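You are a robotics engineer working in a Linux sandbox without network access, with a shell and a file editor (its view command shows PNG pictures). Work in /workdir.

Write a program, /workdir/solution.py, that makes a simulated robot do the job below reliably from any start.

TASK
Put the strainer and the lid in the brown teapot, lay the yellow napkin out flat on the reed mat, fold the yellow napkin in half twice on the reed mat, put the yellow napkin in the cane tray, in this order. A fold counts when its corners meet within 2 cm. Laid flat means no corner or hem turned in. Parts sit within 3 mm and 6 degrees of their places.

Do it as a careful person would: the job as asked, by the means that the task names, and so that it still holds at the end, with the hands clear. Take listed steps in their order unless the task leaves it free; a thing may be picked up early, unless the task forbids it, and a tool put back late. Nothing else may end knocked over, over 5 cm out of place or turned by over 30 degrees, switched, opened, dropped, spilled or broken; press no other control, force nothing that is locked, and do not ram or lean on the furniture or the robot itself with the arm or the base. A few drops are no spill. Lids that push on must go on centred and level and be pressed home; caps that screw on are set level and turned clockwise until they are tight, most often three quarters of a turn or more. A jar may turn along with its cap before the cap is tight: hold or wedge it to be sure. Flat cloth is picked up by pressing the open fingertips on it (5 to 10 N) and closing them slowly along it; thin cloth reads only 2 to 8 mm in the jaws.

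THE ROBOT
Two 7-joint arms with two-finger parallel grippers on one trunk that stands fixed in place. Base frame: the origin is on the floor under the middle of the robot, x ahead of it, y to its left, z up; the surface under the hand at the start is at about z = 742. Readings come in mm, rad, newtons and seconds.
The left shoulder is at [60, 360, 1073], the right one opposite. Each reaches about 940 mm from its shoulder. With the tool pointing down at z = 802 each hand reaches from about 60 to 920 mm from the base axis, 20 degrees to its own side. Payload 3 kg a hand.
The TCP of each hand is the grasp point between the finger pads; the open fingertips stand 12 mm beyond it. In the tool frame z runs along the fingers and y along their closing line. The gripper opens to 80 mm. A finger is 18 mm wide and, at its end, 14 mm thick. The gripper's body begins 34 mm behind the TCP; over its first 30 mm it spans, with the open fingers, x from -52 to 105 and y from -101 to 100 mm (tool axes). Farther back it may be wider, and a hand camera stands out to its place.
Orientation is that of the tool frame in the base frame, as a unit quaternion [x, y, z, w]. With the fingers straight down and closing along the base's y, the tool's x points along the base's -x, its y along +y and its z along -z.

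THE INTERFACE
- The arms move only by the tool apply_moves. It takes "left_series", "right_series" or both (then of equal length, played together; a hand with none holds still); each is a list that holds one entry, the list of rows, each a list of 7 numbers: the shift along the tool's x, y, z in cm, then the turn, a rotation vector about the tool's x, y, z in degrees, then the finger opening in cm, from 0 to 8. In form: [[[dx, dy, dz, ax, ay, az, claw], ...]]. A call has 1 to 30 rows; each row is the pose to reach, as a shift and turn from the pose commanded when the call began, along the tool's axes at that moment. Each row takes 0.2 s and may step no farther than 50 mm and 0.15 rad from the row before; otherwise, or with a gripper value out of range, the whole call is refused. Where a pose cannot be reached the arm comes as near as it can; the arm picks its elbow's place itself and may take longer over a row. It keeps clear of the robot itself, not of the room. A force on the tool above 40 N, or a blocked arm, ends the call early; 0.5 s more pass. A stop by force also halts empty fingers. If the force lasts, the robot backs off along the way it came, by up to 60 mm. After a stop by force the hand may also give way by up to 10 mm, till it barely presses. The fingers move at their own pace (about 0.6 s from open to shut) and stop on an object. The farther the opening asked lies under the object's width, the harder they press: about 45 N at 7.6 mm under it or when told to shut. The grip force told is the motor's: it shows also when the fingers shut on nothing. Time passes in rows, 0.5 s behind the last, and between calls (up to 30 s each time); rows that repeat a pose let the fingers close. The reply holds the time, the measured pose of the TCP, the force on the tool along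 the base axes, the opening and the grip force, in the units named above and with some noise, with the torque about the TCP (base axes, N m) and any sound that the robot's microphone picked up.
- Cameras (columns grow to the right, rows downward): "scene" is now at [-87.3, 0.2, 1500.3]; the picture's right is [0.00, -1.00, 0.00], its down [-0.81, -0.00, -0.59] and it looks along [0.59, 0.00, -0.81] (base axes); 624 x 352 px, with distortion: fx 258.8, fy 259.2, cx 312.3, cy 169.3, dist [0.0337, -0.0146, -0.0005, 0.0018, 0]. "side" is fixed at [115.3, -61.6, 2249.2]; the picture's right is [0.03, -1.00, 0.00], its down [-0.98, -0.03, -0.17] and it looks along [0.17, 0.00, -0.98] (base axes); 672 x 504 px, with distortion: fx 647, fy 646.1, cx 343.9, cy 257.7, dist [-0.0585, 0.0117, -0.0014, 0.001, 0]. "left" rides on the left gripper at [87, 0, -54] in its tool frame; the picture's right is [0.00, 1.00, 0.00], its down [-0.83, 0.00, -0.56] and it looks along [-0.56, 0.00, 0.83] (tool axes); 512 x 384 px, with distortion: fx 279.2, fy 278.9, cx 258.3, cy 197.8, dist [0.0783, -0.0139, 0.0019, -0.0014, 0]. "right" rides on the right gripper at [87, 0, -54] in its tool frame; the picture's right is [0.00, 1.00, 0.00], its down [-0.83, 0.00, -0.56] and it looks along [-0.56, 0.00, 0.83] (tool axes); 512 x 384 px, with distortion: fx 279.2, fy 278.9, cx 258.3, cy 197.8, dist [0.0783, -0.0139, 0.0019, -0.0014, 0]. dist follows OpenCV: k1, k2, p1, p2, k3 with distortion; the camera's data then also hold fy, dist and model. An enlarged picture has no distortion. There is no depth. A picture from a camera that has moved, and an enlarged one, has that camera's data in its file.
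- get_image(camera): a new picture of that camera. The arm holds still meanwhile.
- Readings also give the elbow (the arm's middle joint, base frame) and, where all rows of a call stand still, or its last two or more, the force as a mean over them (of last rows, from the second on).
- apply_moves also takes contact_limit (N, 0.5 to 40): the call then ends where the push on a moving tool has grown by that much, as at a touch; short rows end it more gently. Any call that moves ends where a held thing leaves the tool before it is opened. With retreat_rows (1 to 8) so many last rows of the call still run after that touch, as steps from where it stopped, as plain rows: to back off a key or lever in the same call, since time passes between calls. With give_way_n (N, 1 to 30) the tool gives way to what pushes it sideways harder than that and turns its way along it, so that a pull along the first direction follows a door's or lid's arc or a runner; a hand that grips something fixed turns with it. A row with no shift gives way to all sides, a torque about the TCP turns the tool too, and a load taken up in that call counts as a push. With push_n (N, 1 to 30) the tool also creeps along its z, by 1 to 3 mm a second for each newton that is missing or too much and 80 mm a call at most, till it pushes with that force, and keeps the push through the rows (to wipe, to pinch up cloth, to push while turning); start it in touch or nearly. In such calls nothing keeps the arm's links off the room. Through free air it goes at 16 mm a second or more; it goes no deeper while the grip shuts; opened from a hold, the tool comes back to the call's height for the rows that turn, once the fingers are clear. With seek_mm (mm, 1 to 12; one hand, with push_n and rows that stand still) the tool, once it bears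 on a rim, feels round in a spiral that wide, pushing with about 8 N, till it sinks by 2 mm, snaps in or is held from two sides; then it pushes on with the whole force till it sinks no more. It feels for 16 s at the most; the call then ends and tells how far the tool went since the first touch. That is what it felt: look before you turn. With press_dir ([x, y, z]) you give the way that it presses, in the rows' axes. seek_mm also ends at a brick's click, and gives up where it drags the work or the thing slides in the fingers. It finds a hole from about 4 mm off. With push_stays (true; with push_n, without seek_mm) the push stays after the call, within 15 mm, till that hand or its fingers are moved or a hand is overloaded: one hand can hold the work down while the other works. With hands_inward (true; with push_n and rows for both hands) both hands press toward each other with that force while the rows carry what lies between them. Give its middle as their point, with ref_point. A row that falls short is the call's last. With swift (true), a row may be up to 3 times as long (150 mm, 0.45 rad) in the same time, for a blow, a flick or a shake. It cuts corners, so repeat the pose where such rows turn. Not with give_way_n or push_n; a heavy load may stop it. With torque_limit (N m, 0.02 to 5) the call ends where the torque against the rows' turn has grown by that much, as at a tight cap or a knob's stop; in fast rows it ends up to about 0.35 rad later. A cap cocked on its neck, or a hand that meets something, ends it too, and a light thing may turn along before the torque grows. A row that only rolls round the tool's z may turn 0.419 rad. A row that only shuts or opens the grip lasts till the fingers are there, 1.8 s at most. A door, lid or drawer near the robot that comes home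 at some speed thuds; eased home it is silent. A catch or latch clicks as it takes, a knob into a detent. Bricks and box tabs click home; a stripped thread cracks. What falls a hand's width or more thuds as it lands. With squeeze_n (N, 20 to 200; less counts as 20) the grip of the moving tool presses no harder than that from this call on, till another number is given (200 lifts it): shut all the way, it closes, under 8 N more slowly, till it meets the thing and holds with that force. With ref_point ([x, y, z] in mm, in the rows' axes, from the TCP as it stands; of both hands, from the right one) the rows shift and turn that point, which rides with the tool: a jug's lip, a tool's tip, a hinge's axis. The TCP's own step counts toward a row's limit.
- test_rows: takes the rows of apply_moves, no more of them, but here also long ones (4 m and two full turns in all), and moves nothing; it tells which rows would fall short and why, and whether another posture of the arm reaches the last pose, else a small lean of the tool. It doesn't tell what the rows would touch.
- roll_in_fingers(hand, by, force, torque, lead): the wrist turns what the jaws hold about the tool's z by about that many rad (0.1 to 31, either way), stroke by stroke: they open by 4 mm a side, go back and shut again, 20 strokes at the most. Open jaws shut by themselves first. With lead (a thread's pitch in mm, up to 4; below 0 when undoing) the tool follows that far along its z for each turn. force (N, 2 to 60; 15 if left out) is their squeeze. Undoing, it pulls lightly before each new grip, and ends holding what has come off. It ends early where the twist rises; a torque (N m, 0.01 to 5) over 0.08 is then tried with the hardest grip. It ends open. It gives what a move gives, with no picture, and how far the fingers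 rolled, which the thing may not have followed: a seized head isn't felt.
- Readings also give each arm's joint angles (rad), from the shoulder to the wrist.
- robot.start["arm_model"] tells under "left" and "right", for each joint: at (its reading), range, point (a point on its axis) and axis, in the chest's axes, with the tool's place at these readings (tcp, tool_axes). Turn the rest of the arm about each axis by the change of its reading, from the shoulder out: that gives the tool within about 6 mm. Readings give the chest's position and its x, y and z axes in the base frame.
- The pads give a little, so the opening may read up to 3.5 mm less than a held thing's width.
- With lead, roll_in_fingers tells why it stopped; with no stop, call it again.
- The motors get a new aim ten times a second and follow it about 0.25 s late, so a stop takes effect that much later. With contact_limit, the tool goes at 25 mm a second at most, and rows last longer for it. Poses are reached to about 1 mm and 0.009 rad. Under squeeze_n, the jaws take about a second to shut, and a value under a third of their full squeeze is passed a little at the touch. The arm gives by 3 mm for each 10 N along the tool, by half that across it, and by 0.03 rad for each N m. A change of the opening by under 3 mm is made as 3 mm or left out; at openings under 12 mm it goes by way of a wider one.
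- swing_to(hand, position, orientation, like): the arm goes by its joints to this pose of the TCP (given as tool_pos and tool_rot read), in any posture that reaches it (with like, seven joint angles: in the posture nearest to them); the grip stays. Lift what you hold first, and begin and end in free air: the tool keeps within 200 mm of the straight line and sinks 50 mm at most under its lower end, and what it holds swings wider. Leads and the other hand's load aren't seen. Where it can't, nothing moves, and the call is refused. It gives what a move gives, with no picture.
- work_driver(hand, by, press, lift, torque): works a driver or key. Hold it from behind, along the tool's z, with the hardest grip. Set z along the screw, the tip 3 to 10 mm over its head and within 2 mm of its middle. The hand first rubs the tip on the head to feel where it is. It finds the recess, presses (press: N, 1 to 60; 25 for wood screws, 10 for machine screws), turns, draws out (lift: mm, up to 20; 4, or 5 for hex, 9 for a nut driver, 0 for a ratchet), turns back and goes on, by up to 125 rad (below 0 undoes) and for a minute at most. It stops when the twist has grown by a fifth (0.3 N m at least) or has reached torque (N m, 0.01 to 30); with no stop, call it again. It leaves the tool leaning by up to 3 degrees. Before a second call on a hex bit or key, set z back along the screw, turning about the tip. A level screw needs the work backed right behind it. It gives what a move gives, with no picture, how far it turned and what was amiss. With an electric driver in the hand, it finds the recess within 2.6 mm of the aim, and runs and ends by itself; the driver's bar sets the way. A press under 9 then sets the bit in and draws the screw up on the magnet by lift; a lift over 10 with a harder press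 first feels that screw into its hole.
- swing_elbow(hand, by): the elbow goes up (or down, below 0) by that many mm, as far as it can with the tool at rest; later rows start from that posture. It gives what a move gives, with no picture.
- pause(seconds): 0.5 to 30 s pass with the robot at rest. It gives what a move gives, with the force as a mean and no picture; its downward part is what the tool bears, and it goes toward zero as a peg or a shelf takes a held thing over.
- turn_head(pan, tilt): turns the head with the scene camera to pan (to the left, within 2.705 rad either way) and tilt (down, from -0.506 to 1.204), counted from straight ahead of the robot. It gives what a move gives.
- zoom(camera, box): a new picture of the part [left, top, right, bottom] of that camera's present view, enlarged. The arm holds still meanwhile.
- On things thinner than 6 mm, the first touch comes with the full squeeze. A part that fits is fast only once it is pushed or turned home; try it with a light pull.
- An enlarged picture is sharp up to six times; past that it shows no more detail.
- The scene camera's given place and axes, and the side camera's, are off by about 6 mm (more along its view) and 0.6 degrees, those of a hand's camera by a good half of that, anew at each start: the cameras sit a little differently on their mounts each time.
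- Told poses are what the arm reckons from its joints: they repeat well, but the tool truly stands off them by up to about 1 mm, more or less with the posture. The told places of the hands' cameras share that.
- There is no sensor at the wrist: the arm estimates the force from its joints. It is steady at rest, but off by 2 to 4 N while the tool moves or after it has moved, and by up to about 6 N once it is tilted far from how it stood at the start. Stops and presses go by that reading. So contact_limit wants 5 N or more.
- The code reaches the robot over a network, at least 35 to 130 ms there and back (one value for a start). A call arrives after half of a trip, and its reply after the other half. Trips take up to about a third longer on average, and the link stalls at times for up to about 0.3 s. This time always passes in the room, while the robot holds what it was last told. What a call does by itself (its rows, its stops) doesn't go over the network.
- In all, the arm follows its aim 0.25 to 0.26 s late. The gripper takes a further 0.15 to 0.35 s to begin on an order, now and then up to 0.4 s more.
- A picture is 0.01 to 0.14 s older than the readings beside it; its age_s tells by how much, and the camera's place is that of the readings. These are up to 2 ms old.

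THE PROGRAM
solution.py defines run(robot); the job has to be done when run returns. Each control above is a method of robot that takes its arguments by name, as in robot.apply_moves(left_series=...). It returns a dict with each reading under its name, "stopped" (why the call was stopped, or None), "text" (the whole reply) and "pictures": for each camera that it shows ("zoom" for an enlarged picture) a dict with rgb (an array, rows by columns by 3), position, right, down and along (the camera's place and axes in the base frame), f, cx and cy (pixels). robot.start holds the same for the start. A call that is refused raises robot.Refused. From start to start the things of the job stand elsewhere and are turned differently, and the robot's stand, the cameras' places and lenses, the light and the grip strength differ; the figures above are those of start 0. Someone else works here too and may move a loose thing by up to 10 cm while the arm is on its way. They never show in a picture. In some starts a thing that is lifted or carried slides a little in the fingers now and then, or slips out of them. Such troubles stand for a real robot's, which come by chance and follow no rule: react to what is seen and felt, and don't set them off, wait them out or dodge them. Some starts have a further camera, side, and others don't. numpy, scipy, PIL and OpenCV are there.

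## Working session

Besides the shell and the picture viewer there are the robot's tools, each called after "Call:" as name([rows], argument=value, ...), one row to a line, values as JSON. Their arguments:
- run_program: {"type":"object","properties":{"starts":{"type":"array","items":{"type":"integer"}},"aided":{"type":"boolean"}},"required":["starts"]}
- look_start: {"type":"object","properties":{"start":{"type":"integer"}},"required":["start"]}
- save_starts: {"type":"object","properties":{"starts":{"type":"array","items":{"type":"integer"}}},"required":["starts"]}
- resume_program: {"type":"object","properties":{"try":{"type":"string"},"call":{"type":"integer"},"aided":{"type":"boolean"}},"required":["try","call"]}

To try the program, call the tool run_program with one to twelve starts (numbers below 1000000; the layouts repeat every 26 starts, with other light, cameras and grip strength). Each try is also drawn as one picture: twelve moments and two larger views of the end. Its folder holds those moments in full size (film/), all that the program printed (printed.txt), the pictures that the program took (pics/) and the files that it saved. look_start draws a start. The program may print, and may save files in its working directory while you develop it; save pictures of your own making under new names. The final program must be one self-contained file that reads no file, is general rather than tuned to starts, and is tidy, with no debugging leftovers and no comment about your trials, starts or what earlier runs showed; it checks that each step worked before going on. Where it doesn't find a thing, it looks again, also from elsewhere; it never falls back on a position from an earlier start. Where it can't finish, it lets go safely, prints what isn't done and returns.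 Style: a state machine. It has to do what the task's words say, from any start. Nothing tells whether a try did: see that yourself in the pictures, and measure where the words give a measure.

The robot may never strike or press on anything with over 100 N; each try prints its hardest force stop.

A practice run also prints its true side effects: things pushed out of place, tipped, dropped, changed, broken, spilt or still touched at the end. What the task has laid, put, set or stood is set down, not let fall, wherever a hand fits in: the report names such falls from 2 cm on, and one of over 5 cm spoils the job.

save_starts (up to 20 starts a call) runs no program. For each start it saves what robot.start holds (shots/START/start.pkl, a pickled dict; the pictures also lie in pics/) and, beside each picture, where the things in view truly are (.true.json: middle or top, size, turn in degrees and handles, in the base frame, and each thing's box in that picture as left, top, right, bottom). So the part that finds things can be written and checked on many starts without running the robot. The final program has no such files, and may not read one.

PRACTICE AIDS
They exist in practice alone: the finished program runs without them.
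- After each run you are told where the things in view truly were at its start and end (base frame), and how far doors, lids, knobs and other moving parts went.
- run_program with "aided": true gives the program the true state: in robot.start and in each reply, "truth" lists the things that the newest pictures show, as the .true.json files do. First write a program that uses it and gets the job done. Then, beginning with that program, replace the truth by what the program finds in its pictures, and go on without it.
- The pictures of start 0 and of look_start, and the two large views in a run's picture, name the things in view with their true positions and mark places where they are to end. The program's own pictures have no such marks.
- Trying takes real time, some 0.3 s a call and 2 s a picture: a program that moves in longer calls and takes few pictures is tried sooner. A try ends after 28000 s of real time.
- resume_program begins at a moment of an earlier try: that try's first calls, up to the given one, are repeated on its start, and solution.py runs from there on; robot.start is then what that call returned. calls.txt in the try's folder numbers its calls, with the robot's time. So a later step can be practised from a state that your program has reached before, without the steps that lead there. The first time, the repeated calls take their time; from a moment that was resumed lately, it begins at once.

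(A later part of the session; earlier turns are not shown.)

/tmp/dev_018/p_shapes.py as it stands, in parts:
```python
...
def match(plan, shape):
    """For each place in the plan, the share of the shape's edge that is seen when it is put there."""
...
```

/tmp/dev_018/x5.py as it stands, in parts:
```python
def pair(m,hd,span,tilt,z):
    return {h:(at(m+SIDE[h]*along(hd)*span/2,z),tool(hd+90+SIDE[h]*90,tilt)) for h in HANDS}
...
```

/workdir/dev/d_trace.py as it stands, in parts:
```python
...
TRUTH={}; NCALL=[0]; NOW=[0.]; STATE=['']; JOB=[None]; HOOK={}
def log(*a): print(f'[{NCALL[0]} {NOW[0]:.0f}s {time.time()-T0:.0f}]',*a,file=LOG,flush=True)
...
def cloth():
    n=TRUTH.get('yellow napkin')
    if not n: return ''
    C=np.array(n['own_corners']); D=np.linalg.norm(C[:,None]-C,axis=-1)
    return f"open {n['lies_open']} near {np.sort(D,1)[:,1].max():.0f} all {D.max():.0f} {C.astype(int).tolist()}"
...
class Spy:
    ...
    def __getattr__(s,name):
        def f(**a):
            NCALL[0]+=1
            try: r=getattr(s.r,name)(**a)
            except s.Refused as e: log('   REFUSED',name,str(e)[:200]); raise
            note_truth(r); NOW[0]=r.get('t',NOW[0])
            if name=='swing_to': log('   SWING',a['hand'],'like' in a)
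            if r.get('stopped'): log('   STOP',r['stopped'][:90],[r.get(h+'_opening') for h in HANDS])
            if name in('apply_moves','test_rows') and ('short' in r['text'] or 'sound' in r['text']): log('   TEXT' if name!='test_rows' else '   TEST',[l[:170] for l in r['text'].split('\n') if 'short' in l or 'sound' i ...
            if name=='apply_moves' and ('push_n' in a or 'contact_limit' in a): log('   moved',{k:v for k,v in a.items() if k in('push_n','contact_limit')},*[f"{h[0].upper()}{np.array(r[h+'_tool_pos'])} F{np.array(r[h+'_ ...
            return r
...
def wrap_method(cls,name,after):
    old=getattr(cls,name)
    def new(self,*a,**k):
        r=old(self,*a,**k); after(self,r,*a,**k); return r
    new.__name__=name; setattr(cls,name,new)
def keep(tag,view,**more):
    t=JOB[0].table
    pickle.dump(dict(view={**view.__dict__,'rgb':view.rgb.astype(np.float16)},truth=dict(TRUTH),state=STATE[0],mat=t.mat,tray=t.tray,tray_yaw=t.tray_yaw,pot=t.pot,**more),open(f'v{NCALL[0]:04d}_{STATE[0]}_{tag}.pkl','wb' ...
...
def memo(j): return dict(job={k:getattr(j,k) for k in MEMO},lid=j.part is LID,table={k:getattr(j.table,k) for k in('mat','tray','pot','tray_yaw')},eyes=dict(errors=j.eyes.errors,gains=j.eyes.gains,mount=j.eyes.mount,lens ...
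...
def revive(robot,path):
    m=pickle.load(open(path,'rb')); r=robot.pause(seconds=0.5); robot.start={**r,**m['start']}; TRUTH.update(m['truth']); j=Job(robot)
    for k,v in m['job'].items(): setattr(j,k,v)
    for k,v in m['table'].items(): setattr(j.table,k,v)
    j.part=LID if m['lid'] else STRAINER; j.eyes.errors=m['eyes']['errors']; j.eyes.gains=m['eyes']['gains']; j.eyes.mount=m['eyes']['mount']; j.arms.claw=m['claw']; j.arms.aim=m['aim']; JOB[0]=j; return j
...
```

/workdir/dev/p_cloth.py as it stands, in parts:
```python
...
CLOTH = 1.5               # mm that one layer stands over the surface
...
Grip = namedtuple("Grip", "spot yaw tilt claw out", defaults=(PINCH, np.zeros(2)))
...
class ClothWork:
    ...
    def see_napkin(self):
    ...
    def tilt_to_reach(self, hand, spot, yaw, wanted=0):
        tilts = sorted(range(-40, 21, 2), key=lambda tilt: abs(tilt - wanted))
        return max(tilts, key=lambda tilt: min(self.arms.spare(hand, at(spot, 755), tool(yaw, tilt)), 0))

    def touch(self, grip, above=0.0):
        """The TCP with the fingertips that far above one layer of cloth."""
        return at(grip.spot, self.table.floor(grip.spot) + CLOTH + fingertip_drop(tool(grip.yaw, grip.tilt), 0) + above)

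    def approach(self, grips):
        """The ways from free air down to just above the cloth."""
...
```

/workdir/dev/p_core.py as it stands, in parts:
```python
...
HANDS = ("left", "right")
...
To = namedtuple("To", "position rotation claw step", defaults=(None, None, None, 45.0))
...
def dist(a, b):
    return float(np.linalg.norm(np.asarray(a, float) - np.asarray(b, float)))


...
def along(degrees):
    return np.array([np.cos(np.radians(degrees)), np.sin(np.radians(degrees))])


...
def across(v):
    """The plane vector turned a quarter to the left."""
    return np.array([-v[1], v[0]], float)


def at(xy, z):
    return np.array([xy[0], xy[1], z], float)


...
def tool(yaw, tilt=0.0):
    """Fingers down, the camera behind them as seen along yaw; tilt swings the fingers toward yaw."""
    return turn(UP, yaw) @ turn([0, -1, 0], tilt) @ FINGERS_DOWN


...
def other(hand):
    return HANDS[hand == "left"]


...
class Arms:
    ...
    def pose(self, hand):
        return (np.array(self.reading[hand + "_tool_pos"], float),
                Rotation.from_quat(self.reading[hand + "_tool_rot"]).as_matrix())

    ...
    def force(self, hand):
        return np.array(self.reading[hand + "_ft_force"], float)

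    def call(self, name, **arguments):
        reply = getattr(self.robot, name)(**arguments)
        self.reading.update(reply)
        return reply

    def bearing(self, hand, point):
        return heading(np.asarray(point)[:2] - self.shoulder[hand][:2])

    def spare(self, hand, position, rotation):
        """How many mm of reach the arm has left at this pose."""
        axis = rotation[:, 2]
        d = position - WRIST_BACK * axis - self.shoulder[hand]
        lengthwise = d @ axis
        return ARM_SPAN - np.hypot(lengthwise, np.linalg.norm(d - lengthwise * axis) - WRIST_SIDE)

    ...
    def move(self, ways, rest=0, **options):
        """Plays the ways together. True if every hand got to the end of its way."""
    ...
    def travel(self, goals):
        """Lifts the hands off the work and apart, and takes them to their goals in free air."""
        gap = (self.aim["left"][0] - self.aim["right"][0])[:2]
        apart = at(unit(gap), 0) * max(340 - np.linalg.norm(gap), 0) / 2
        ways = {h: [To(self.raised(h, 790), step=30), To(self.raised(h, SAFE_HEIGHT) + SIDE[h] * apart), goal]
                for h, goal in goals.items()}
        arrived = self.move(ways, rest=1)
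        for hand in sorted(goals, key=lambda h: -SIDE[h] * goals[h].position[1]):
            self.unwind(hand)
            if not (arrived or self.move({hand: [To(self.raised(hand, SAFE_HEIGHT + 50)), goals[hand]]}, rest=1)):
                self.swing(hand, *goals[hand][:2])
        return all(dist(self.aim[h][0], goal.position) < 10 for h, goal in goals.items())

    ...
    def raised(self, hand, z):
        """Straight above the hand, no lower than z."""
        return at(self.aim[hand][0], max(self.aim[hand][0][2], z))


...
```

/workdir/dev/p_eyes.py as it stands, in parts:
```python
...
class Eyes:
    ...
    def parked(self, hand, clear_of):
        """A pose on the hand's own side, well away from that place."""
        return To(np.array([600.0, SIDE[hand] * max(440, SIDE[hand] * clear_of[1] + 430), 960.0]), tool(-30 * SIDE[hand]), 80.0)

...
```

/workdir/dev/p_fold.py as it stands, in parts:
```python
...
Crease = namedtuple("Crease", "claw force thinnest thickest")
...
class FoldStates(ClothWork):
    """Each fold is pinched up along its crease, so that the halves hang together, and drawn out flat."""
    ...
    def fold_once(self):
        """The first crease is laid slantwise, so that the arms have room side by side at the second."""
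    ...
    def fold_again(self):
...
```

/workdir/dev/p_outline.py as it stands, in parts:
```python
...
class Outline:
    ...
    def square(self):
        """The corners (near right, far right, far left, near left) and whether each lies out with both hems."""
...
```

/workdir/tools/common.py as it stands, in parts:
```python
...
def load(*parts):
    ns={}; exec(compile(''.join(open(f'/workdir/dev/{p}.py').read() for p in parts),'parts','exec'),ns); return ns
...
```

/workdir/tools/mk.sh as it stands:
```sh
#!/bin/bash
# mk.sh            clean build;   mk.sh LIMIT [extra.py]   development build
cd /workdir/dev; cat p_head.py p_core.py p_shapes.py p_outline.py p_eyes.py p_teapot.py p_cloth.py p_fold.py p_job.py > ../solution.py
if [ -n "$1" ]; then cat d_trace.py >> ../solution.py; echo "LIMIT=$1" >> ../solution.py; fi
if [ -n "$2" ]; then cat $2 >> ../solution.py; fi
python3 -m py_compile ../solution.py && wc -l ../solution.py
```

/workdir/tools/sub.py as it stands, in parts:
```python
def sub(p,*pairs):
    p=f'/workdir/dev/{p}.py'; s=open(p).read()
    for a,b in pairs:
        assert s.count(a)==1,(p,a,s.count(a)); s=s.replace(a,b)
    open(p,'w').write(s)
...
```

View /tmp/m.png

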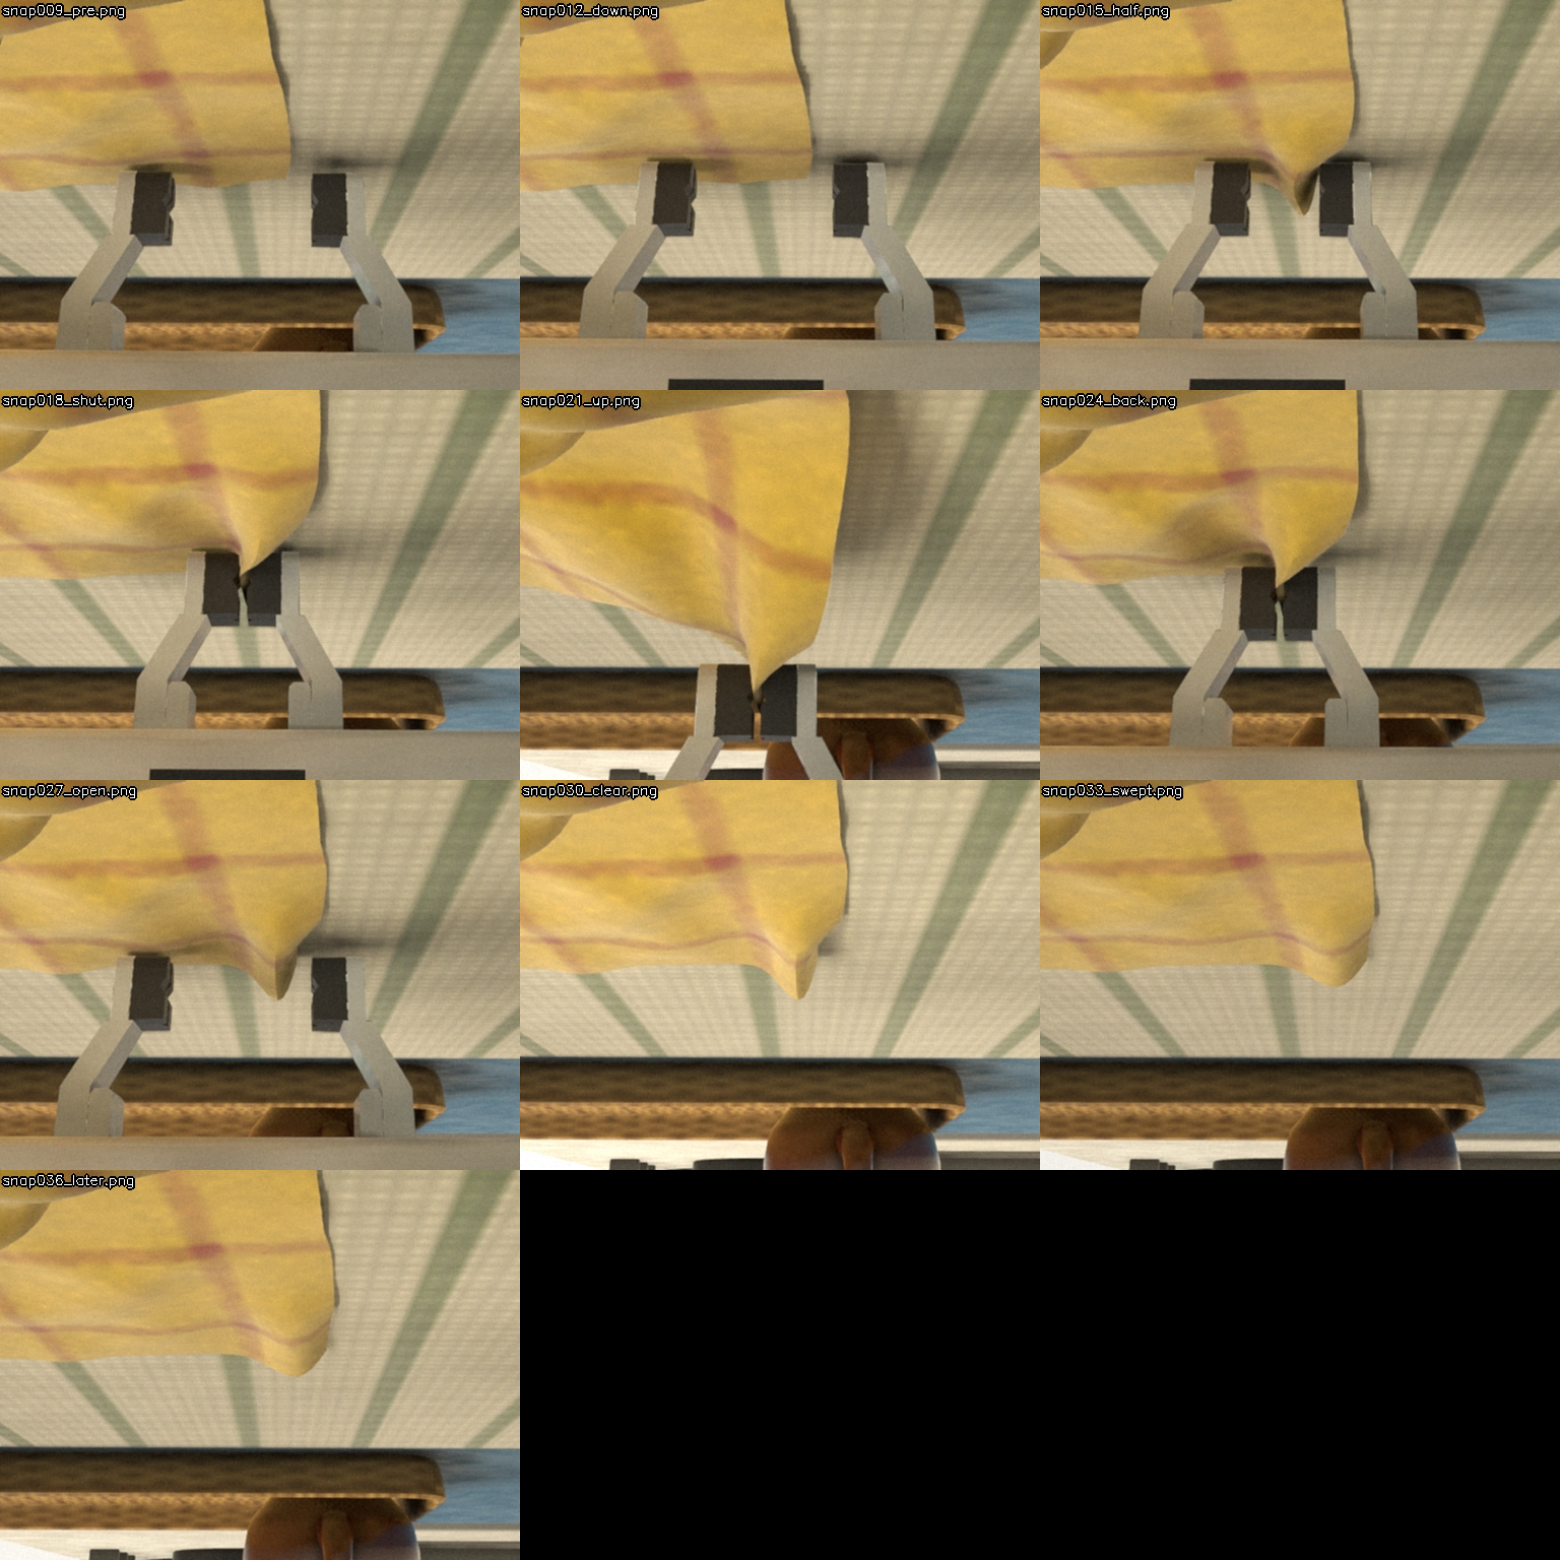

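```bash
cd /workdir; for d in runs/016_* runs/017_* runs/018_* runs/020_*; do python3 - $d <<'E'
import sys,re
L=open(sys.argv[1]+'/log.txt').read().split('\n')
t0=t1=None; seq=[]
for l in L:
    m=re.match(r'\[(\d+) (\d+)s \d+\] STATE (\w+)',l)
    if m:
        if t0 is None and m[3] in('spread','look_at_napkin'): t0=int(m[2])
        if t0 is not None and t1 is None:
            if m[3]=='fold_once': t1=int(m[2]); c=m[1]
            elif m[3] in('drag','lay','comb','iron','turn_round','centre'): seq.append(m[3])
mat=[l for l in L if '   mat ' in l]
print(sys.argv[1],t0,None if t1 is None else (t1-t0,c),' '.join(seq),mat[0][mat[0].index('mat'):][:22] if mat else '')
E
done; grep -h -A14 'STATE fold_again' runs/020_start*/log.txt | grep -v TEST | grep -E 'moved|lift|NAPKIN|STATE fold_ag' | cut -c1-230 | head -50
```

```text
runs/016_start0 None None  
runs/016_start11 None None  
runs/016_start12 None None  
runs/016_start14 None None  
runs/016_start15 None None  
runs/016_start2 None None  
runs/016_start25 None None  
runs/016_start5 None None  
runs/017_start0 None None  mat [465.8 -20.7] [465
runs/017_start1 None None  mat [465.1 -20.4] [465
runs/017_start11 None None  mat [ 614.4 -119.6] [6
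runs/017_start12 None None  mat [565.3  80.1] [565
runs/017_start14 None None  mat [616.4 -18.9] [615
runs/017_start15 None None  mat [615.4  29.6] [615
runs/017_start2 None None  mat [ 715.3 -119.6] [7
runs/017_start25 None None  mat [ 664.6 -269.6] [6
runs/017_start3 None None  mat [ 615.  -119.5] [6
runs/017_start5 None None  mat [513.5  79.3] [515
runs/017_start7 None None  mat [565.6 -21.5] [565
runs/017_start9 None None  mat [564.2 -69.5] [565
runs/018_start0 None None  mat [465.6 -20.6] [465
runs/018_start1 108 (128, '130') drag lay lay iron comb iron mat [465.1 -20.3] [465
runs/018_start11 106 (254, '188') drag lay lay lay lay comb comb iron comb iron iron mat [ 614.4 -119.6] [6
runs/018_start14 107 (171, '147') drag lay lay iron iron comb iron comb iron mat [616.2 -18.5] [615
runs/018_start19 None None  mat [465.4 -70.7] [465
runs/018_start2 113 (419, '284') drag lay drag lay lay comb comb iron comb iron lay comb iron comb comb iron lay comb iron comb comb iron lay comb iron comb comb iron lay iron mat [ 715.3 -119.6] [7
runs/018_start25 122 (178, '170') drag drag lay lay comb iron comb iron comb lay mat [ 664.7 -269.8] [6
runs/018_start3 None None  mat [ 615.1 -119.6] [6
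runs/018_start4 109 None drag lay lay lay lay comb comb mat [516.1 -19.4] [515
runs/018_start5 105 (460, '287') drag lay lay comb iron comb iron lay comb iron comb iron lay comb iron comb iron lay comb iron comb iron lay comb iron comb iron lay comb iron iron mat [513.5  79.3] [515
runs/018_start7 99 (121, '128') drag lay lay lay iron mat [565.7 -20.8] [565
runs/018_start9 106 (233, '173') drag lay lay comb iron comb iron comb lay iron comb mat [564.3 -69.6] [565
runs/020_start26 110 (208, '159') drag drag lay lay lay comb centre comb centre iron mat [464.3 -19.2] [465
runs/020_start28 114 (196, '158') drag lay lay lay lay comb turn_round comb centre comb turn_round comb centre iron mat [ 715.1 -120.4] [7
runs/020_start30 125 None drag lay lay comb centre iron comb centre iron lay comb centre iron comb centre iron lay comb centre iron comb centre iron lay comb centre iron comb centre iron lay comb centre iron comb centre mat [514.6 -20. ] [515
runs/020_start31 112 (381, '231') drag lay lay lay comb centre comb centre iron comb centre iron lay comb centre comb centre iron comb centre iron lay comb centre iron mat [516.5  79.3] [515
runs/020_start32 None None  mat [ 615.8 -118.2] [6
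runs/020_start34 113 (119, '124') drag lay lay comb turn_round comb centre mat [ 615.9 -220.3] [6
runs/020_start36 115 (173, '159') drag drag lay lay lay comb centre iron mat [515.2  31.4] [515
runs/020_start38 162 (206, '200') drag lay drag lay lay comb centre iron comb centre comb centre iron mat [565.5  80.3] [565
runs/020_start39 None None  mat [ 664.9 -268.2] [6
runs/020_start42 106 None drag lay lay comb centre iron comb centre centre centre centre centre centre centre centre centre centre centre centre centre centre centre centre centre centre centre centre centre centre centre centre centre centre centre centre centre centre centre centre centre centre centre centre mat [464.9 -69.8] [465
runs/020_start45 106 (149, '137') drag lay lay lay comb centre comb centre mat [464.3 -69.9] [465
runs/020_start46 121 (128, '137') drag lay comb centre iron comb centre iron centre mat [ 464.7 -169.9] [4
[267 609s 2130] STATE fold_again
[270 627s 2242]    moved {'push_n': 14} L[461.2  45.8 758.1] F[ 0.5 -7.   7.4] o6.5 R[528.4 -39.1 757.9] F[-0.4 -0.9 16.5] o2.7
[271 630s 2279]    lift True [(3.0, 38.1), (2.7, 38.2)] open 0.37 near 23 all 216 [[371, 9, 743], [548, 105, 755], [541, 123, 743], [368, -7, 749]]
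[240 528s 1668] STATE fold_again
[243 545s 1743]    moved {'push_n': 14} L[520.1 109.6 758.5] F[-1.5  3.  16.3] o2.8 R[583.7  20.4 758.1] F[ 0.7  0.3 12. ] o4.5
[244 547s 1762]    lift True [(2.8, 32.9), (2.5, 33.4)] open 0.38 near 22 all 232 [[606, 183, 749], [595, 183, 745], [418, 47, 756], [439, 41, 755]]
[250 565s 1870] NAPKIN after fold_again area 25 box [148.9 160.3] flaws  open 0.24 near 20 all 35 [[605, 106, 750], [595, 118, 750], [580, 129, 743], [599, 103, 743]]
[256 579s 1931]    lift True [(2.0, 33.3)] open 0.22 near 19 all 34 [[614, 105, 749], [603, 117, 750], [589, 127, 743], [607, 101, 743]]
[260 586s 1954] NAPKIN after stow area 26 box [155.  159.2] flaws  open 0.25 near 19 all 34 [[614, 105, 750], [604, 117, 750], [589, 127, 743], [607, 101, 743]]
[133 263s 750] STATE fold_again
[136 282s 818]    moved {'push_n': 14} L[ 599.  -120.4  758.2] F[-2.2 -0.5 13.5] o2.9 R[ 529.  -220.1  757.8] F[ 0.9  1.4 13.8] o6.1
[137 284s 827]    lift True [(2.7, 17.9), (2.7, 39.6)] open 0.41 near 52 all 241 [[429, -173, 743], [611, -282, 743], [600, -281, 743], [432, -121, 743]]
[143 300s 877] NAPKIN after fold_again area 30 box [168.8 179.8] flaws  open 0.29 near 36 all 54 [[612, -236, 743], [609, -200, 744], [609, -199, 745], [582, -191, 743]]
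[145 302s 879] NAPKIN after fold_again area 30 box [169.4 180.2] flaws  open 0.29 near 36 all 54 [[612, -236, 743], [609, -200, 744], [609, -199, 745], [582, -191, 743]]
[153 316s 903]    lift True [(0.6, 0.1)] 
[172 330s 1066] STATE fold_again
[175 346s 1120]    moved {'push_n': 14} L[523.5  71.8 758.1] F[-0.7 -0.7 13.6] o8.2 R[587.  -18.2 757.9] F[-0.9  1.  13.6] o7.3
[176 348s 1132]    lift True [(2.9, 17.7), (2.7, 19.3)] open 0.39 near 18 all 240 [[622, 140, 743], [615, 135, 755], [430, -3, 757], [424, 6, 743]]
[181 363s 1212] NAPKIN after fold_again area 19 box [117. 165.] flaws  open 0.19 near 17 all 23 [[642, 60, 744], [630, 64, 757], [624, 75, 743], [637, 65, 745]]
[183 365s 1215] NAPKIN after fold_again area 19 box [116.3 165. ] flaws  open 0.19 near 17 all 23 [[642, 60, 744], [630, 64, 757], [624, 75, 743], [637, 65, 745]]
[189 376s 1255]    lift True [(3.9, 7.9)] 
[146 291s 835] STATE fold_again
[149 306s 881]    moved {'push_n': 14} L[470.6  46.  758.2] F[ 1.1  0.1 15.7] o2.4 R[533.9 -43.4 757.8] F[-3.2  0.2 15.5] o3.2
[150 308s 890]    lift True [(2.4, 33.3), (2.8, 34.0)] open 0.39 near 8 all 240 [[570, 114, 743], [562, 113, 743], [372, -19, 743], [372, -21, 743]]
[155 330s 970] NAPKIN after fold_again area 26 box [150.6 160.9] flaws  open 0.25 near 18 all 25 [[624, 51, 743], [610, 43, 744], [607, 50, 743], [624, 31, 743]]
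[161 343s 1003]    lift True [(1.6, 33.9)] open 0.24 near 18 all 24 [[641, 41, 743], [626, 34, 744], [625, 40, 743], [639, 21, 743]]
[165 349s 1021] NAPKIN after stow area 26 box [151.3 162.8] flaws  open 0.26 near 17 all 24 [[643, 41, 743], [629, 33, 744], [626, 40, 743], [641, 21, 743]]
[265 588s 1743] STATE fold_again
[268 608s 1865]    moved {'push_n': 14} L[467.4  42.5 758.2] F[-1.   3.  19.4] o7.2 R[529.6 -47.6 758. ] F[-0.8  1.9 11.4] o2.8
[269 611s 1881]    lift True [(3.2, 34.2), (2.8, 31.4)] open 0.39 near 17 all 228 [[367, -7, 743], [552, 120, 752], [537, 119, 744], [372, -20, 748]]
[275 629s 1990] NAPKIN after fold_again area 28 box [163.  164.8] flaws  open 0.27 near 20 all 27 [[609, 66, 743], [619, 68, 753], [599, 83, 743], [605, 63, 743]]
[277 631s 1993] NAPKIN after fold_again area 28 box [162.3 164.7] flaws  open 0.27 near 20 all 27 [[609, 66, 743], [619, 68, 753], [599, 83, 743], [605, 63, 743]]
[283 641s 2037]    lift True [(3.2, 33.3)] 
[146 278s 830] STATE fold_again
[149 296s 900]    moved {'push_n': 14} L[539.4 -86.6 758. ] F[ 0.4 -1.6 13.9] o7.3 R[ 473.8 -175.3  758. ] F[-0.9 -1.5 13.9] o5.7
[151 302s 932]    lift True [(3.1, 38.9), (2.6, 39.2)] open 0.37 near 7 all 217 [[641, -126, 743], [640, -120, 743], [458, -16, 744], [452, -20, 743]]
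[158 322s 1021] NAPKIN after fold_again area 26 box [150.1 153.1] flaws  open 0.26 near 14 all 20 [[536, -16, 743], [532, -14, 743], [520, -17, 743], [535, -30, 743]]
[164 337s 1063]    lift True [(2.2, 39.1)] open 0.23 near 14 all 21 [[542, -17, 743], [537, -16, 743], [528, -17, 743], [543, -31, 743]]
[168 344s 1080] NAPKIN after stow area 26 box [150.4 153.1] flaws  open 0.26 near 14 all 21 [[542, -17, 743], [537, -16, 743], [528, -17, 743], [543, -31, 743]]
```

```bash
cd /workdir; grep -n -E 'NAPKIN|STATE fold' runs/018_start9/log.txt | tail -8 | cut -c1-220; cat runs/019*/log.txt | cut -c1-250 | head -40; python3 -c "
import pickle; m=pickle.load(open('/workdir/runs/018_start9/memo0171_look_at_smoothing.pkl','rb')); print(m['job'].keys(), m['table'])"; cat tools/sub.py; sed -n 1,40p tools/naps.py
```

```text
154:[213 439s 1074] NAPKIN after fold_again area 46 box [147.7 294.9] flaws  open 0.45 near 10 all 285 [[406, -45, 743], [407, -45, 743], [627, 135, 743], [628, 126, 748]]
155:[213 439s 1074] STATE fold_again
160:[219 452s 1096] NAPKIN after fold_again area 46 box [148.  295.3] flaws  open 0.45 near 10 all 285 [[406, -45, 743], [407, -45, 743], [627, 135, 743], [628, 126, 748]]
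161:[219 452s 1096] STATE fold_again
165:[224 463s 1114] NAPKIN after fold_again area 46 box [148.1 295.4] flaws  open 0.45 near 10 all 285 [[406, -45, 743], [407, -45, 743], [627, 135, 743], [628, 126, 748]]
166:[224 463s 1114] STATE fold_again
170:[229 474s 1129] NAPKIN after fold_again area 47 box [148.2 295.2] flaws  open 0.45 near 10 all 285 [[406, -45, 743], [407, -45, 743], [627, 135, 743], [628, 126, 748]]
171:[229 474s 1129] STATE fold_again
[3 340s 827] NAPKIN after  area 100 box [297.4 301.1] flaws [5.5 5.2 9.2 6.8] open 0.96 near 290 all 420 [[419, -174, 743], [712, -153, 746], [705, 134, 747], [415, 116, 743]]
[3 340s 827] STATE fold_once
[6 352s 860]    moved {'push_n': 5} L[556.1  97.9 755.2] F[-0.6 -0.6  4.5] o8.5 R[ 562.7 -142.7  755.6] F[-0.2  0.9  5.3] o2.0
[7 354s 868]    lift True [(7.5, 22.4), (2.0, 24.8)] open 0.84 near 261 all 395 [[430, -167, 743], [691, -155, 746], [686, 134, 747], [439, 124, 743]]
[9 354s 871] SNAP lifted L[555.4 100.1 776.6] F[-1.1 -0.6 -2.4] o7.5 g22.4 R[ 561.5 -142.2  776.5] F[-0.8  0.4 -0.9] o2.0 g24.8 open 0.84 near 261 all 395 [[430, -167, 743], [691, -155, 746], [686, 134, 747], [439, 124, 743]]
[12 359s 897] SNAP hang L[535.8 244.4 901.6] F[ 0.1 -0.7 -1.6] o7.1 g21.2 R[338.1 105.7 902.6] F[ 0.2 -0.3  0.8] o2.0 g24.7 open 0.12 near 32 all 294 [[327, 90, 754], [332, 88, 755], [569, 256, 760], [545, 274, 772]]
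[15 361s 914] SNAP draw L[644.5  89.  848.2] F[-2.2  0.2 -0.8] o7.1 g21.7 R[446.6 -50.6 849.1] F[-2.3 -0.7  0.8] o2.0 g25.1 open 0.25 near 12 all 285 [[393, 0, 743], [397, -5, 743], [630, 159, 741], [631, 148, 745]]
[18 363s 926] SNAP low L[685.9  29.9 776.6] F[-1.  -0.4 -1.8] o7.1 g21.9 R[ 487.1 -109.2  777. ] F[-2.4  0.5 -0.2] o2.0 g24.6 open 0.45 near 12 all 292 [[399, -14, 743], [403, -17, 743], [641, 149, 743], [642, 138, 747]]
[21 364s 935] SNAP down L[693.3  20.  759.3] F[-0.7 -1.2 -0.7] o7.1 g21.3 R[ 494.7 -119.8  760.6] F[0.5 1.3 1.6] o2.0 g24.7 open 0.48 near 13 all 293 [[402, -20, 743], [406, -23, 743], [645, 143, 743], [647, 131, 747]]
[24 370s 956] SNAP open L[693.   19.9 759.2] F[-0.2 -1.2 -1.8] o24.1 g0.1 R[ 494.8 -120.   760.5] F[0.9 1.1 0.5] o23.8 g0.0 open 0.49 near 13 all 292 [[402, -20, 743], [406, -23, 743], [644, 144, 743], [646, 132, 747]]
[27 372s 962] SNAP away L[693.4  19.5 821. ] F[-0.2 -0.2 -1.3] o24.1 g0.1 R[ 495.6 -120.5  821.4] F[-1.3  0.6 -1.7] o23.8 g0.1 open 0.49 near 13 all 292 [[402, -20, 743], [406, -23, 743], [644, 144, 743], [646, 132, 747]]
[27 372s 962] STATE check_fold
[29 378s 970] NAPKIN after fold_once area 51 box [151.7 297.6] flaws  open 0.49 near 13 all 292 [[402, -20, 743], [406, -23, 743], [644, 144, 743], [646, 132, 747]]
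[30 381s 973] END 2 open 0.49 near 13 all 292 [[402, -20, 743], [406, -23, 743], [644, 144, 743], [646, 132, 747]]
dict_keys(['chance', 'tries', 'steps_done', 'spot', 'foot', 'hand', 'clutter', 'napkin_at', 'held', 'stalls', 'widest', 'quad', 'flaws', 'cures', 'folds', 'crease_side']) {'mat': array([564.34573422, -69.55046226]), 'tray': array([ 549.34573422, -419.55046226]), 'pot': array([ 669.48511209, -421.7097785 ]), 'tray_yaw': 0}
def sub(p,*pairs):
    p=f'/workdir/dev/{p}.py'; s=open(p).read()
    for a,b in pairs:
        assert s.count(a)==1,(p,a,s.count(a)); s=s.replace(a,b)
    open(p,'w').write(s)
def between(p,a,b,new):
    f=f'/workdir/dev/{p}.py'; s=open(f).read(); i=s.index(a); j=s.index(b,i) if b else len(s); open(f,'w').write(s[:i]+new+s[j:])
import sys,json; sys.path.insert(0,'/workdir/tools')
from common import *
ns=allns(); globals().update(ns)
def draw(f,w=330,half=215):
    d=ld(ns,f); T=d['truth']['yellow napkin']; pl=Plan(d['v'],d['c'],half,743,2*half/w); im=bgr(pl.rgb)
    for k,p in enumerate(T['own_corners']): cv2.circle(im,tuple(pl.pixels(p).astype(int).tolist()),3,(0,0,255) if p[2]<748 else (255,0,255),1)
    im=im[::-1,::-1].copy(); return label(im,f"{f.split('start')[1].split('_')[0]} {d['did']} {T['lies_open']}")
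if __name__=='__main__':
    ims=[]
    for a in sys.argv[1:]:
        run,_,sl=a.partition(':'); fs=sorted(glob.glob(f'/workdir/runs/{run}/v*napkin.pkl'))
        ims+=[draw(f) for f in (eval(f'fs[{sl}]') if sl else fs)]
    sheet(ims,6)
```

```bash
cd /workdir; cat > dev/x_lab.py <<'E'

def snap(j,tag,hands=HANDS):
    for h in hands:
        r=j.arms.call('get_image',camera=h); cv2.imwrite(f's{NCALL[0]:03d}_{tag}_{h}.png',r['pictures'][h]['rgb'][:,:,::-1])
    log('SNAP',tag,hands_(),cloth())
hands_=hands
def C4(): return np.array(TRUTH['yellow napkin']['own_corners'],float)
def pairs1():
    C=C4()[:,:2]; return min((((0,1),(3,2)),((0,3),(1,2))),key=lambda ps:sum(dist(C[a],C[b]) for a,b in ps))
def err1(j):
    C=C4()[:,:2]; d=j.crease_side; out=[]
    for a,b in pairs1():
        if a not in j.top: a,b=b,a
        out.append((a,b,np.array([(C[a]-C[b])@-d,(C[a]-C[b])@across(d)])))
    return out
_fs=FoldStates.fold_stops
def fold_stops(self,pair,claw,angle,sign,place):
    if self.folds==1 and STATE[0]=='fold_once':
        d0=-sign*across(along(pair.angle)); self.top=[k for k,c in enumerate(C4()) if (c[:2]-pair.middle)@d0<0]
    return _fs(self,pair,claw,angle,sign,place)
FoldStates.fold_stops=fold_stops
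def nudge(j,spot,by,dz=-1.0,layers=2,claw=0.0):
    arms=j.arms; hand=max(HANDS,key=lambda h:-abs(arms.spare(h,at(spot,760),tool(0))-140)); yaw=arms.bearing(hand,spot)
    g=Grip(spot,yaw,j.tilt_to_reach(hand,spot,yaw),claw); up=CLOTH*(layers-1)
    if arms.pose(hand)[0][2]>800 or dist(arms.pose(other(hand))[0][:2],spot)<330:
        arms.travel({hand:j.approach({hand:g})[hand][0],other(hand):j.eyes.parked(other(hand),spot)})
    arms.move({hand:[To(j.touch(g,28),tool(yaw,g.tilt),claw),To(j.touch(g,up+4),step=12),To(j.touch(g,up+dz),step=3)]}); f=arms.force(hand); z=arms.pose(hand)[0][2]-j.touch(g,up)[2]
    e=g._replace(spot=spot+by)
    arms.move({hand:[To(j.touch(e,up+dz),step=5),To(j.touch(e,up+28),step=10)]})
    log('NUDGE',hand,spot,by,'dz',dz,round(z,1),f,cloth())
E
cat dev/x_lab.py > dev/x_exp.py; cat >> dev/x_exp.py <<'E'
FIRST_CREASE, SECOND_CREASE = Crease(44., 15, 1.0, 30), Crease(44.0, 20, 1.0, 30.0)
def run(robot):
    j=revive(Spy(robot),'/workdir/runs/018_start9/memo0171_look_at_smoothing.pkl'); HOOK['until']='fold_again'; j.cures=np.zeros(8,int)
    j.napkin=j.see_napkin(); j.quad=j.napkin.square()[0]
    STATE[0]='fold_once'; HOOK['did']='fold_once'; j.fold_once(); log('ERR',err1(j)); j.napkin=j.see_napkin()
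    d=j.crease_side; mid=C4()[:,:2].mean(0)
    def spot(k,deep): c=C4()[k,:2]; return c+deep*d+22*across(d)*np.sign((mid-c)@across(d))
    a,b=j.top
    nudge(j,spot(a,25),-15*d); log('ERR out15',err1(j))
    nudge(j,spot(a,100),25*d); log('ERR in25',err1(j))
    j.napkin=j.see_napkin()
    nudge(j,spot(b,25),12*across(d)); log('ERR side12',err1(j))
    for _ in range(2):
        for a,b,e in err1(j):
            if np.linalg.norm(e)>5:
                by=e[0]*d-e[1]*across(d)
                nudge(j,spot(a,25 if e[0]<4 else 70),by); log('ERR fix',err1(j))
    j.napkin=j.see_napkin()
    STATE[0]='fold_again'; HOOK['did']='fold_again'; j.fold_again(); j.napkin=j.see_napkin()
    pickle.dump(memo(j),open(f'memo{NCALL[0]:04d}_end.pkl','wb'))
E
tools/mk.sh 2000 x_exp.py
```

```text
1621 ../solution.py
```

Call:
resume_program(try="018_start9", call=171, aided=true)

```text
start 9: the program crashed; ended at 368 s after 10 calls; force stops 0; side effects: tray napkin is still touched; picture: runs/021_start9/film.png
truly, at the start (base frame, mm): teapot strainer middle [791.0, 246.0, 768.0], turned -126.0 degrees; brown teapot lid middle [676.0, 387.0, 756.0], turned 84.0 degrees; yellow napkin middle [511.0, 308.0, 761.0], its own corners [[429.0, 308.0, 741.0], [483.0, 249.0, 741.0], [607.0, 260.0, 757.0], [477.0, 340.0, 777.0]], 23% lying open; reed mat top [565.0, -70.0, 742.0], turned 0.0 degrees; tea tray top [547.0, -420.0, 745.0], turned -90.0 degrees
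truly, at the end (base frame, mm): teapot strainer middle [670.0, -423.0, 808.0], turned -125.0 degrees; brown teapot lid middle [669.0, -424.0, 846.0], turned 84.0 degrees; yellow napkin middle [568.0, -62.0, 748.0], its own corners [[652.0, -197.0, 743.0], [646.0, -187.0, 743.0], [421.0, -11.0, 743.0], [429.0, -20.0, 745.0]], 37% lying open; reed mat top [565.0, -70.0, 742.0], turned 0.0 degrees; tea tray top [547.0, -420.0, 745.0], turned -90.0 degrees; brown teapot middle [670.0, -420.0, 785.0], turned -90.0 degrees; cane tray middle [547.0, -420.0, 751.0], turned -90.0 degrees
Traceback (most recent call last):
  File "solution.py", line 1606, in run
    STATE[0]='fold_once'; HOOK['did']='fold_once'; j.fold_once(); log('ERR',err1(j)); j.napkin=j.see_napkin()
                                                                            ~~~~^^^
  File "solution.py", line 1585, in err1
    out.append((a,b,np.array([(C[a]-C[b])@-d,(C[a]-C[b])@across(d)])))
                                          ^^
TypeError: bad operand type for unary -: 'NoneType'
```

```bash
cd /workdir; cut -c1-260 runs/021*/log.txt
```

```text
[3 340s 23] NAPKIN after  area 100 box [296.5 302. ] flaws [-0.3 -8.4 -0.2 -0.4 -0.5 -4.7 -0.2 -9.3] open 0.96 near 290 all 420 [[419, -174, 743], [712, -153, 746], [705, 134, 747], [415, 116, 743]]
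[6 356s 60]    moved {'push_n': 15} L[562.4 100.  755. ] F[-3.  -1.3 14.7] o4.8 R[ 566.6 -141.2  755.5] F[-1.  -0.6 14.9] o3.1
[7 358s 67]    lift True [(2.0, 24.9), (2.0, 2.7)] open 0.85 near 263 all 397 [[434, -171, 743], [692, -158, 746], [692, 131, 747], [430, 115, 743]]
[10 368s 99]    fold False [577.2 -51.3] None
```

```bash
cd /workdir; tail -12 runs/021*/calls.txt | cut -c1-400; grep -n -B3 -A3 'fold False' runs/020*/log.txt | cut -c1-330
```

```text
170 328.4 s test_rows
171 334.3 s apply_moves
172 335.4 s pause
173 339.8 s apply_moves
174 339.9 s zoom
175 340.6 s test_rows
176 345.2 s apply_moves
177 355.9 s apply_moves
178 358.1 s apply_moves
179 364.7 s apply_moves
180 366.1 s apply_moves
181 368.0 s apply_moves
runs/020_start34/log.txt-88-[133 263s 750] STATE fold_again
runs/020_start34/log.txt-89-[136 282s 818]    moved {'push_n': 14} L[ 599.  -120.4  758.2] F[-2.2 -0.5 13.5] o2.9 R[ 529.  -220.1  757.8] F[ 0.9  1.4 13.8] o6.1
runs/020_start34/log.txt-90-[137 284s 827]    lift True [(2.7, 17.9), (2.7, 39.6)] open 0.41 near 52 all 241 [[429, -173, 743], [611, -282, 743], [600, -281, 743], [432, -121, 743]]
runs/020_start34/log.txt:91:[140 293s 868]    fold False [ 718.  -150.1] [0.6 0.8]
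runs/020_start34/log.txt-92-[140 293s 868] STATE check_fold
runs/020_start34/log.txt-93-[142 300s 876]    SWING right True
runs/020_start34/log.txt-94-[143 300s 877] NAPKIN after fold_again area 30 box [168.8 179.8] flaws  open 0.29 near 36 all 54 [[612, -236, 743], [609, -200, 744], [609, -199, 745], [582, -191, 743]]
--
runs/020_start36/log.txt-108-[172 330s 1066] STATE fold_again
runs/020_start36/log.txt-109-[175 346s 1120]    moved {'push_n': 14} L[523.5  71.8 758.1] F[-0.7 -0.7 13.6] o8.2 R[587.  -18.2 757.9] F[-0.9  1.  13.6] o7.3
runs/020_start36/log.txt-110-[176 348s 1132]    lift True [(2.9, 17.7), (2.7, 19.3)] open 0.39 near 18 all 240 [[622, 140, 743], [615, 135, 755], [430, -3, 757], [424, 6, 743]]
runs/020_start36/log.txt:111:[179 358s 1202]    fold False [559.7  10.2] [ 0.6 -0.8]
runs/020_start36/log.txt-112-[179 358s 1202] STATE check_fold
runs/020_start36/log.txt-113-[181 363s 1212] NAPKIN after fold_again area 19 box [117. 165.] flaws  open 0.19 near 17 all 23 [[642, 60, 744], [630, 64, 757], [624, 75, 743], [637, 65, 745]]
runs/020_start36/log.txt-114-[181 363s 1212] STATE start_over
```

```bash
cd /workdir; python3 - <<'E'
import sys; sys.path.insert(0,'tools')
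from sub import *
sub('p_core',("""                off = dist(self.pose(h)[0], position) > 8 or \\
                    Rotation.from_matrix(rotation.T @ self.pose(h)[1]).magnitude() > 0.06
""","""                off = dist(self.pose(h)[0], position) > (8 if "out of reach" in reply["text"] else 25) or \\
                    Rotation.from_matrix(rotation.T @ self.pose(h)[1]).magnitude() > (0.06 if "out of reach" in reply["text"] else 0.2)
"""),
("""        ways = {h: [To(self.raised(h, 790), step=30)""","""        goals = {h: goal._replace(rotation=self.aim[h][1]) if goal.rotation is None else goal for h, goal in goals.items()}
        ways = {h: [To(self.raised(h, 790), step=30)"""))
s=open('dev/d_trace.py').read()
s=s.replace("def keep(tag","""def _moved(s,r,ways,*a,**k):
    off={h:(round(dist(s.pose(h)[0],s.aim[h][0]),1),round(float(Rotation.from_matrix(s.aim[h][1].T@s.pose(h)[1]).magnitude()),3)) for h in ways}
    if not r or any(a>8 or b>.05 for a,b in off.values()): log('   move',r,off)
wrap_method(Arms,'move',_moved)
def keep(tag""",1)
s=s.replace("            if name=='swing_to'","            if name=='apply_moves' and HOOK.get('text'): log(r['text'][:1500])\n            if name=='swing_to'")
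open('dev/d_trace.py','w').write(s)
s=open('dev/x_exp.py').read()
s=s.replace("HOOK['did']='fold_once'; j.fold_once();","HOOK['did']='fold_once'; HOOK['text']=1; j.fold_once(); HOOK['text']=0;")
open('dev/x_exp.py','w').write(s)
E
tools/mk.sh 2000 x_exp.py
```

```text
1627 ../solution.py
```

Call:
resume_program(try="018_start9", call=171, aided=true)

```text
start 9: the program ran to its end; ended at 456 s after 43 calls; force stops 0; side effects: none; picture: runs/022_start9/film.png
truly, at the start (base frame, mm): teapot strainer middle [791.0, 246.0, 768.0], turned -126.0 degrees; brown teapot lid middle [676.0, 387.0, 756.0], turned 84.0 degrees; yellow napkin middle [511.0, 308.0, 761.0], its own corners [[429.0, 308.0, 741.0], [483.0, 249.0, 741.0], [607.0, 260.0, 757.0], [477.0, 340.0, 777.0]], 23% lying open; reed mat top [565.0, -70.0, 742.0], turned 0.0 degrees; tea tray top [547.0, -420.0, 745.0], turned -90.0 degrees
truly, at the end (base frame, mm): teapot strainer middle [670.0, -423.0, 808.0], turned -125.0 degrees; brown teapot lid middle [669.0, -424.0, 846.0], turned 84.0 degrees; yellow napkin middle [512.0, 33.0, 750.0], its own corners [[577.0, -68.0, 743.0], [616.0, 91.0, 743.0], [585.0, 7.0, 753.0], [554.0, -64.0, 743.0]], 34% lying open; reed mat top [565.0, -70.0, 742.0], turned 0.0 degrees; tea tray top [547.0, -420.0, 745.0], turned -90.0 degrees; brown teapot middle [670.0, -420.0, 785.0], turned -90.0 degrees; cane tray middle [547.0, -420.0, 751.0], turned -90.0 degrees
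```

```bash
cd /workdir; grep -E '^\[' runs/022*/log.txt | cut -c1-260; awk '/^\[8 /{f=1} /^\[9 /{f=0} f' runs/022*/log.txt | cut -c1-200
```

```text
[3 340s 19] NAPKIN after  area 100 box [296.5 302. ] flaws [-0.3 -8.4 -0.2 -0.4 -0.5 -4.7 -0.2 -9.3] open 0.96 near 290 all 420 [[419, -174, 743], [712, -153, 746], [705, 134, 747], [415, 116, 743]]
[5 345s 26] t: 345.3
[6 356s 67] t: 355.7
[6 356s 67]    moved {'push_n': 15} L[562.9 100.  755. ] F[-0.1 -1.4 14.2] o2.0 R[ 566.1 -141.6  755.5] F[-1.5 -0.3 15.1] o6.8
[7 358s 75] t: 357.9
[7 358s 75]    lift True [(1.7, 25.2), (2.0, 24.8)] open 0.85 near 262 all 397 [[436, -172, 743], [692, -157, 745], [691, 132, 747], [430, 116, 743]]
[8 365s 105] t: 364.6
[9 367s 118] t: 367.0
[10 369s 125] t: 369.0
[10 369s 125]    move True {'left': (7.0, 0.006), 'right': (8.6, 0.005)}
[10 369s 125]    fold True [608.3  -7.6] [0.6 0.8]
[10 369s 125] ERR [(0, 1, array([  4.8, -10.7])), (3, 2, array([  2. , -11.1]))]
[12 373s 130] NAPKIN after fold_once area 52 box [150.9 299.9] flaws  open 0.5 near 12 all 297 [[675, -168, 743], [669, -158, 743], [436, 8, 743], [444, 0, 745]]
[15 381s 143]    move True {'right': (8.2, 0.009)}
[15 381s 143] NUDGE right [ 671.3 -134.9] [ -8.6 -12.3] dz -1.0 -1.0 [-4.6 -0.9 13.6] open 0.5 near 11 all 298 [[666, -180, 743], [660, -171, 743], [436, 9, 743], [443, 1, 745]]
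[15 381s 143] ERR out15 [(0, 1, array([  3.9, -10.1])), (3, 2, array([  2.5, -10.3]))]
[17 385s 153]    move True {'right': (8.4, 0.007)}
[17 385s 153] NUDGE right [705.3 -85.5] [14.3 20.5] dz -1.0 -1.2 [-5.4 -0.4 15.2] open 0.5 near 11 all 297 [[691, -163, 743], [684, -154, 743], [444, 2, 743], [452, -6, 745]]
[17 385s 153] ERR in25 [(0, 1, array([  3.4, -10.9])), (3, 2, array([  2. , -11.1]))]
[18 389s 157]    move True {'left': (8.2, 0.009), 'right': (7.9, 0.007)}
[19 389s 159] NAPKIN after fold_once area 52 box [151.6 300.4] flaws  open 0.5 near 11 all 297 [[691, -163, 743], [684, -154, 743], [444, 2, 743], [452, -6, 745]]
[22 397s 172] NUDGE right [484.4   1.9] [-9.8  6.9] dz -1.0 -1.1 [-3.2 -2.6 15.6] open 0.5 near 11 all 299 [[680, -162, 743], [674, -153, 743], [435, 9, 743], [443, 1, 745]]
[22 397s 172] ERR side12 [(0, 1, array([  3.9, -10.1])), (3, 2, array([  2. , -11.1]))]
[24 401s 185]    move True {'right': (8.1, 0.006)}
[24 401s 185] NUDGE right [ 676.3 -128.9] [-6.  9.] dz -1.0 -0.8 [-3.7  0.2 16.9] open 0.5 near 11 all 295 [[679, -157, 743], [673, -148, 743], [435, 9, 743], [443, 1, 745]]
[24 401s 185] ERR fix [(0, 1, array([  3.9, -10.1])), (3, 2, array([  2. , -11.1]))]
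[26 406s 196] NUDGE right [475.4   8.9] [-8.  8.] dz -1.0 -1.1 [-3.8 -1.9 14.9] open 0.5 near 11 all 299 [[671, -157, 743], [664, -148, 743], [428, 18, 743], [436, 10, 745]]
[26 406s 196] ERR fix [(0, 1, array([  3.4, -10.9])), (3, 2, array([  2. , -11.1]))]
[28 410s 209] NUDGE right [ 667.3 -123.9] [-7.  9.] dz -1.0 -1.0 [-2.8 -0.5 14.5] open 0.5 near 12 all 296 [[670, -152, 743], [663, -143, 743], [428, 18, 743], [436, 9, 745]]
[28 410s 209] ERR fix [(0, 1, array([  3.4, -10.9])), (3, 2, array([  2.8, -11.7]))]
[30 415s 222] NUDGE right [468.4  16.9] [-8.  8.] dz -1.0 -1.2 [-3.8 -1.9 14.3] open 0.5 near 11 all 299 [[662, -151, 743], [656, -142, 743], [421, 26, 743], [428, 18, 745]]
[30 415s 222] ERR fix [(0, 1, array([  3.9, -10.1])), (3, 2, array([  2.5, -10.3]))]
[32 419s 227] NAPKIN after fold_once area 52 box [151.9 302.4] flaws  open 0.5 near 11 all 299 [[662, -151, 743], [656, -142, 743], [421, 26, 743], [428, 18, 745]]
[35 431s 268]    STOP stopped in row 11 (left hand): the held thing left the tool; the commanded pose is now the [6.1, 9.5]
[35 431s 268]    moved {'push_n': 20} L[618.8  39.1 757.5] F[ 0.1 -0.9  1.5] o6.1 R[551.4 -49.6 758.5] F[-1.7 -1.4  1.7] o9.5
[35 431s 268]    move False {'left': (0.0, 0.0), 'right': (0.0, 0.0)}
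[36 434s 279]    lift True [(2.0, 24.9), (8.8, 25.3)] open 0.44 near 12 all 262 [[649, -140, 743], [644, -132, 743], [438, 15, 743], [445, 5, 744]]
[39 444s 328]    fold True [494.3   0.4] [-1.  0.]
[41 450s 336]    SWING right True
[42 455s 341]    SWING left True
[43 455s 343] NAPKIN after fold_again area 35 box [194.4 207.4] flaws  open 0.34 near 90 all 167 [[577, -68, 743], [616, 91, 743], [585, 7, 753], [554, -64, 743]]
[8 365s 105] t: 364.6
left_tool_pos: [477.0, 20.6, 852.2]
left_tool_rot: [0.302, 0.953, -0.001, -0.002]
left_ft_force: [-1.1, -2.2, 0.4]
left_ft_torque: [0.11, -0.21, 0.04]
left_opening: 2.0
left_grasp_force: 25.1
left_joint angles: [0.225, 0.368, 0.44, 2.258, -0.281, 0.569, 0.264]
left_elbow: [231.0, 285.1, 1341.0]
right_tool_pos: [677.0, -121.1, 851.3]
right_tool_rot: [0.954, -0.301, -0.002, 0.0]
right_ft_force: [-1.2, -1.2, 0.5]
right_ft_torque: [0.24, -0.14, -0.03]
right_opening: 2.0
right_grasp_force: 24.8
right_joint angles: [-0.091, 0.702, 0.518, 1.747, -0.452, 0.817, -1.89]
right_elbow: [321.1, -343.0, 1267.9]
left joints allow a turn about the tool's z of: [4.363, -2.618]
right joints allow a turn about the tool's z of: [4.538, -1.92]
chest position: [-0.0, -0.1, 1072.9]
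chest axes: [[1.0, 0.0001, 0.0002], [-0.0001, 1.0, 0.0], [-0.0002, 0.0, 1.0]]
head pan, tilt: [-0.096, 0.883]
```

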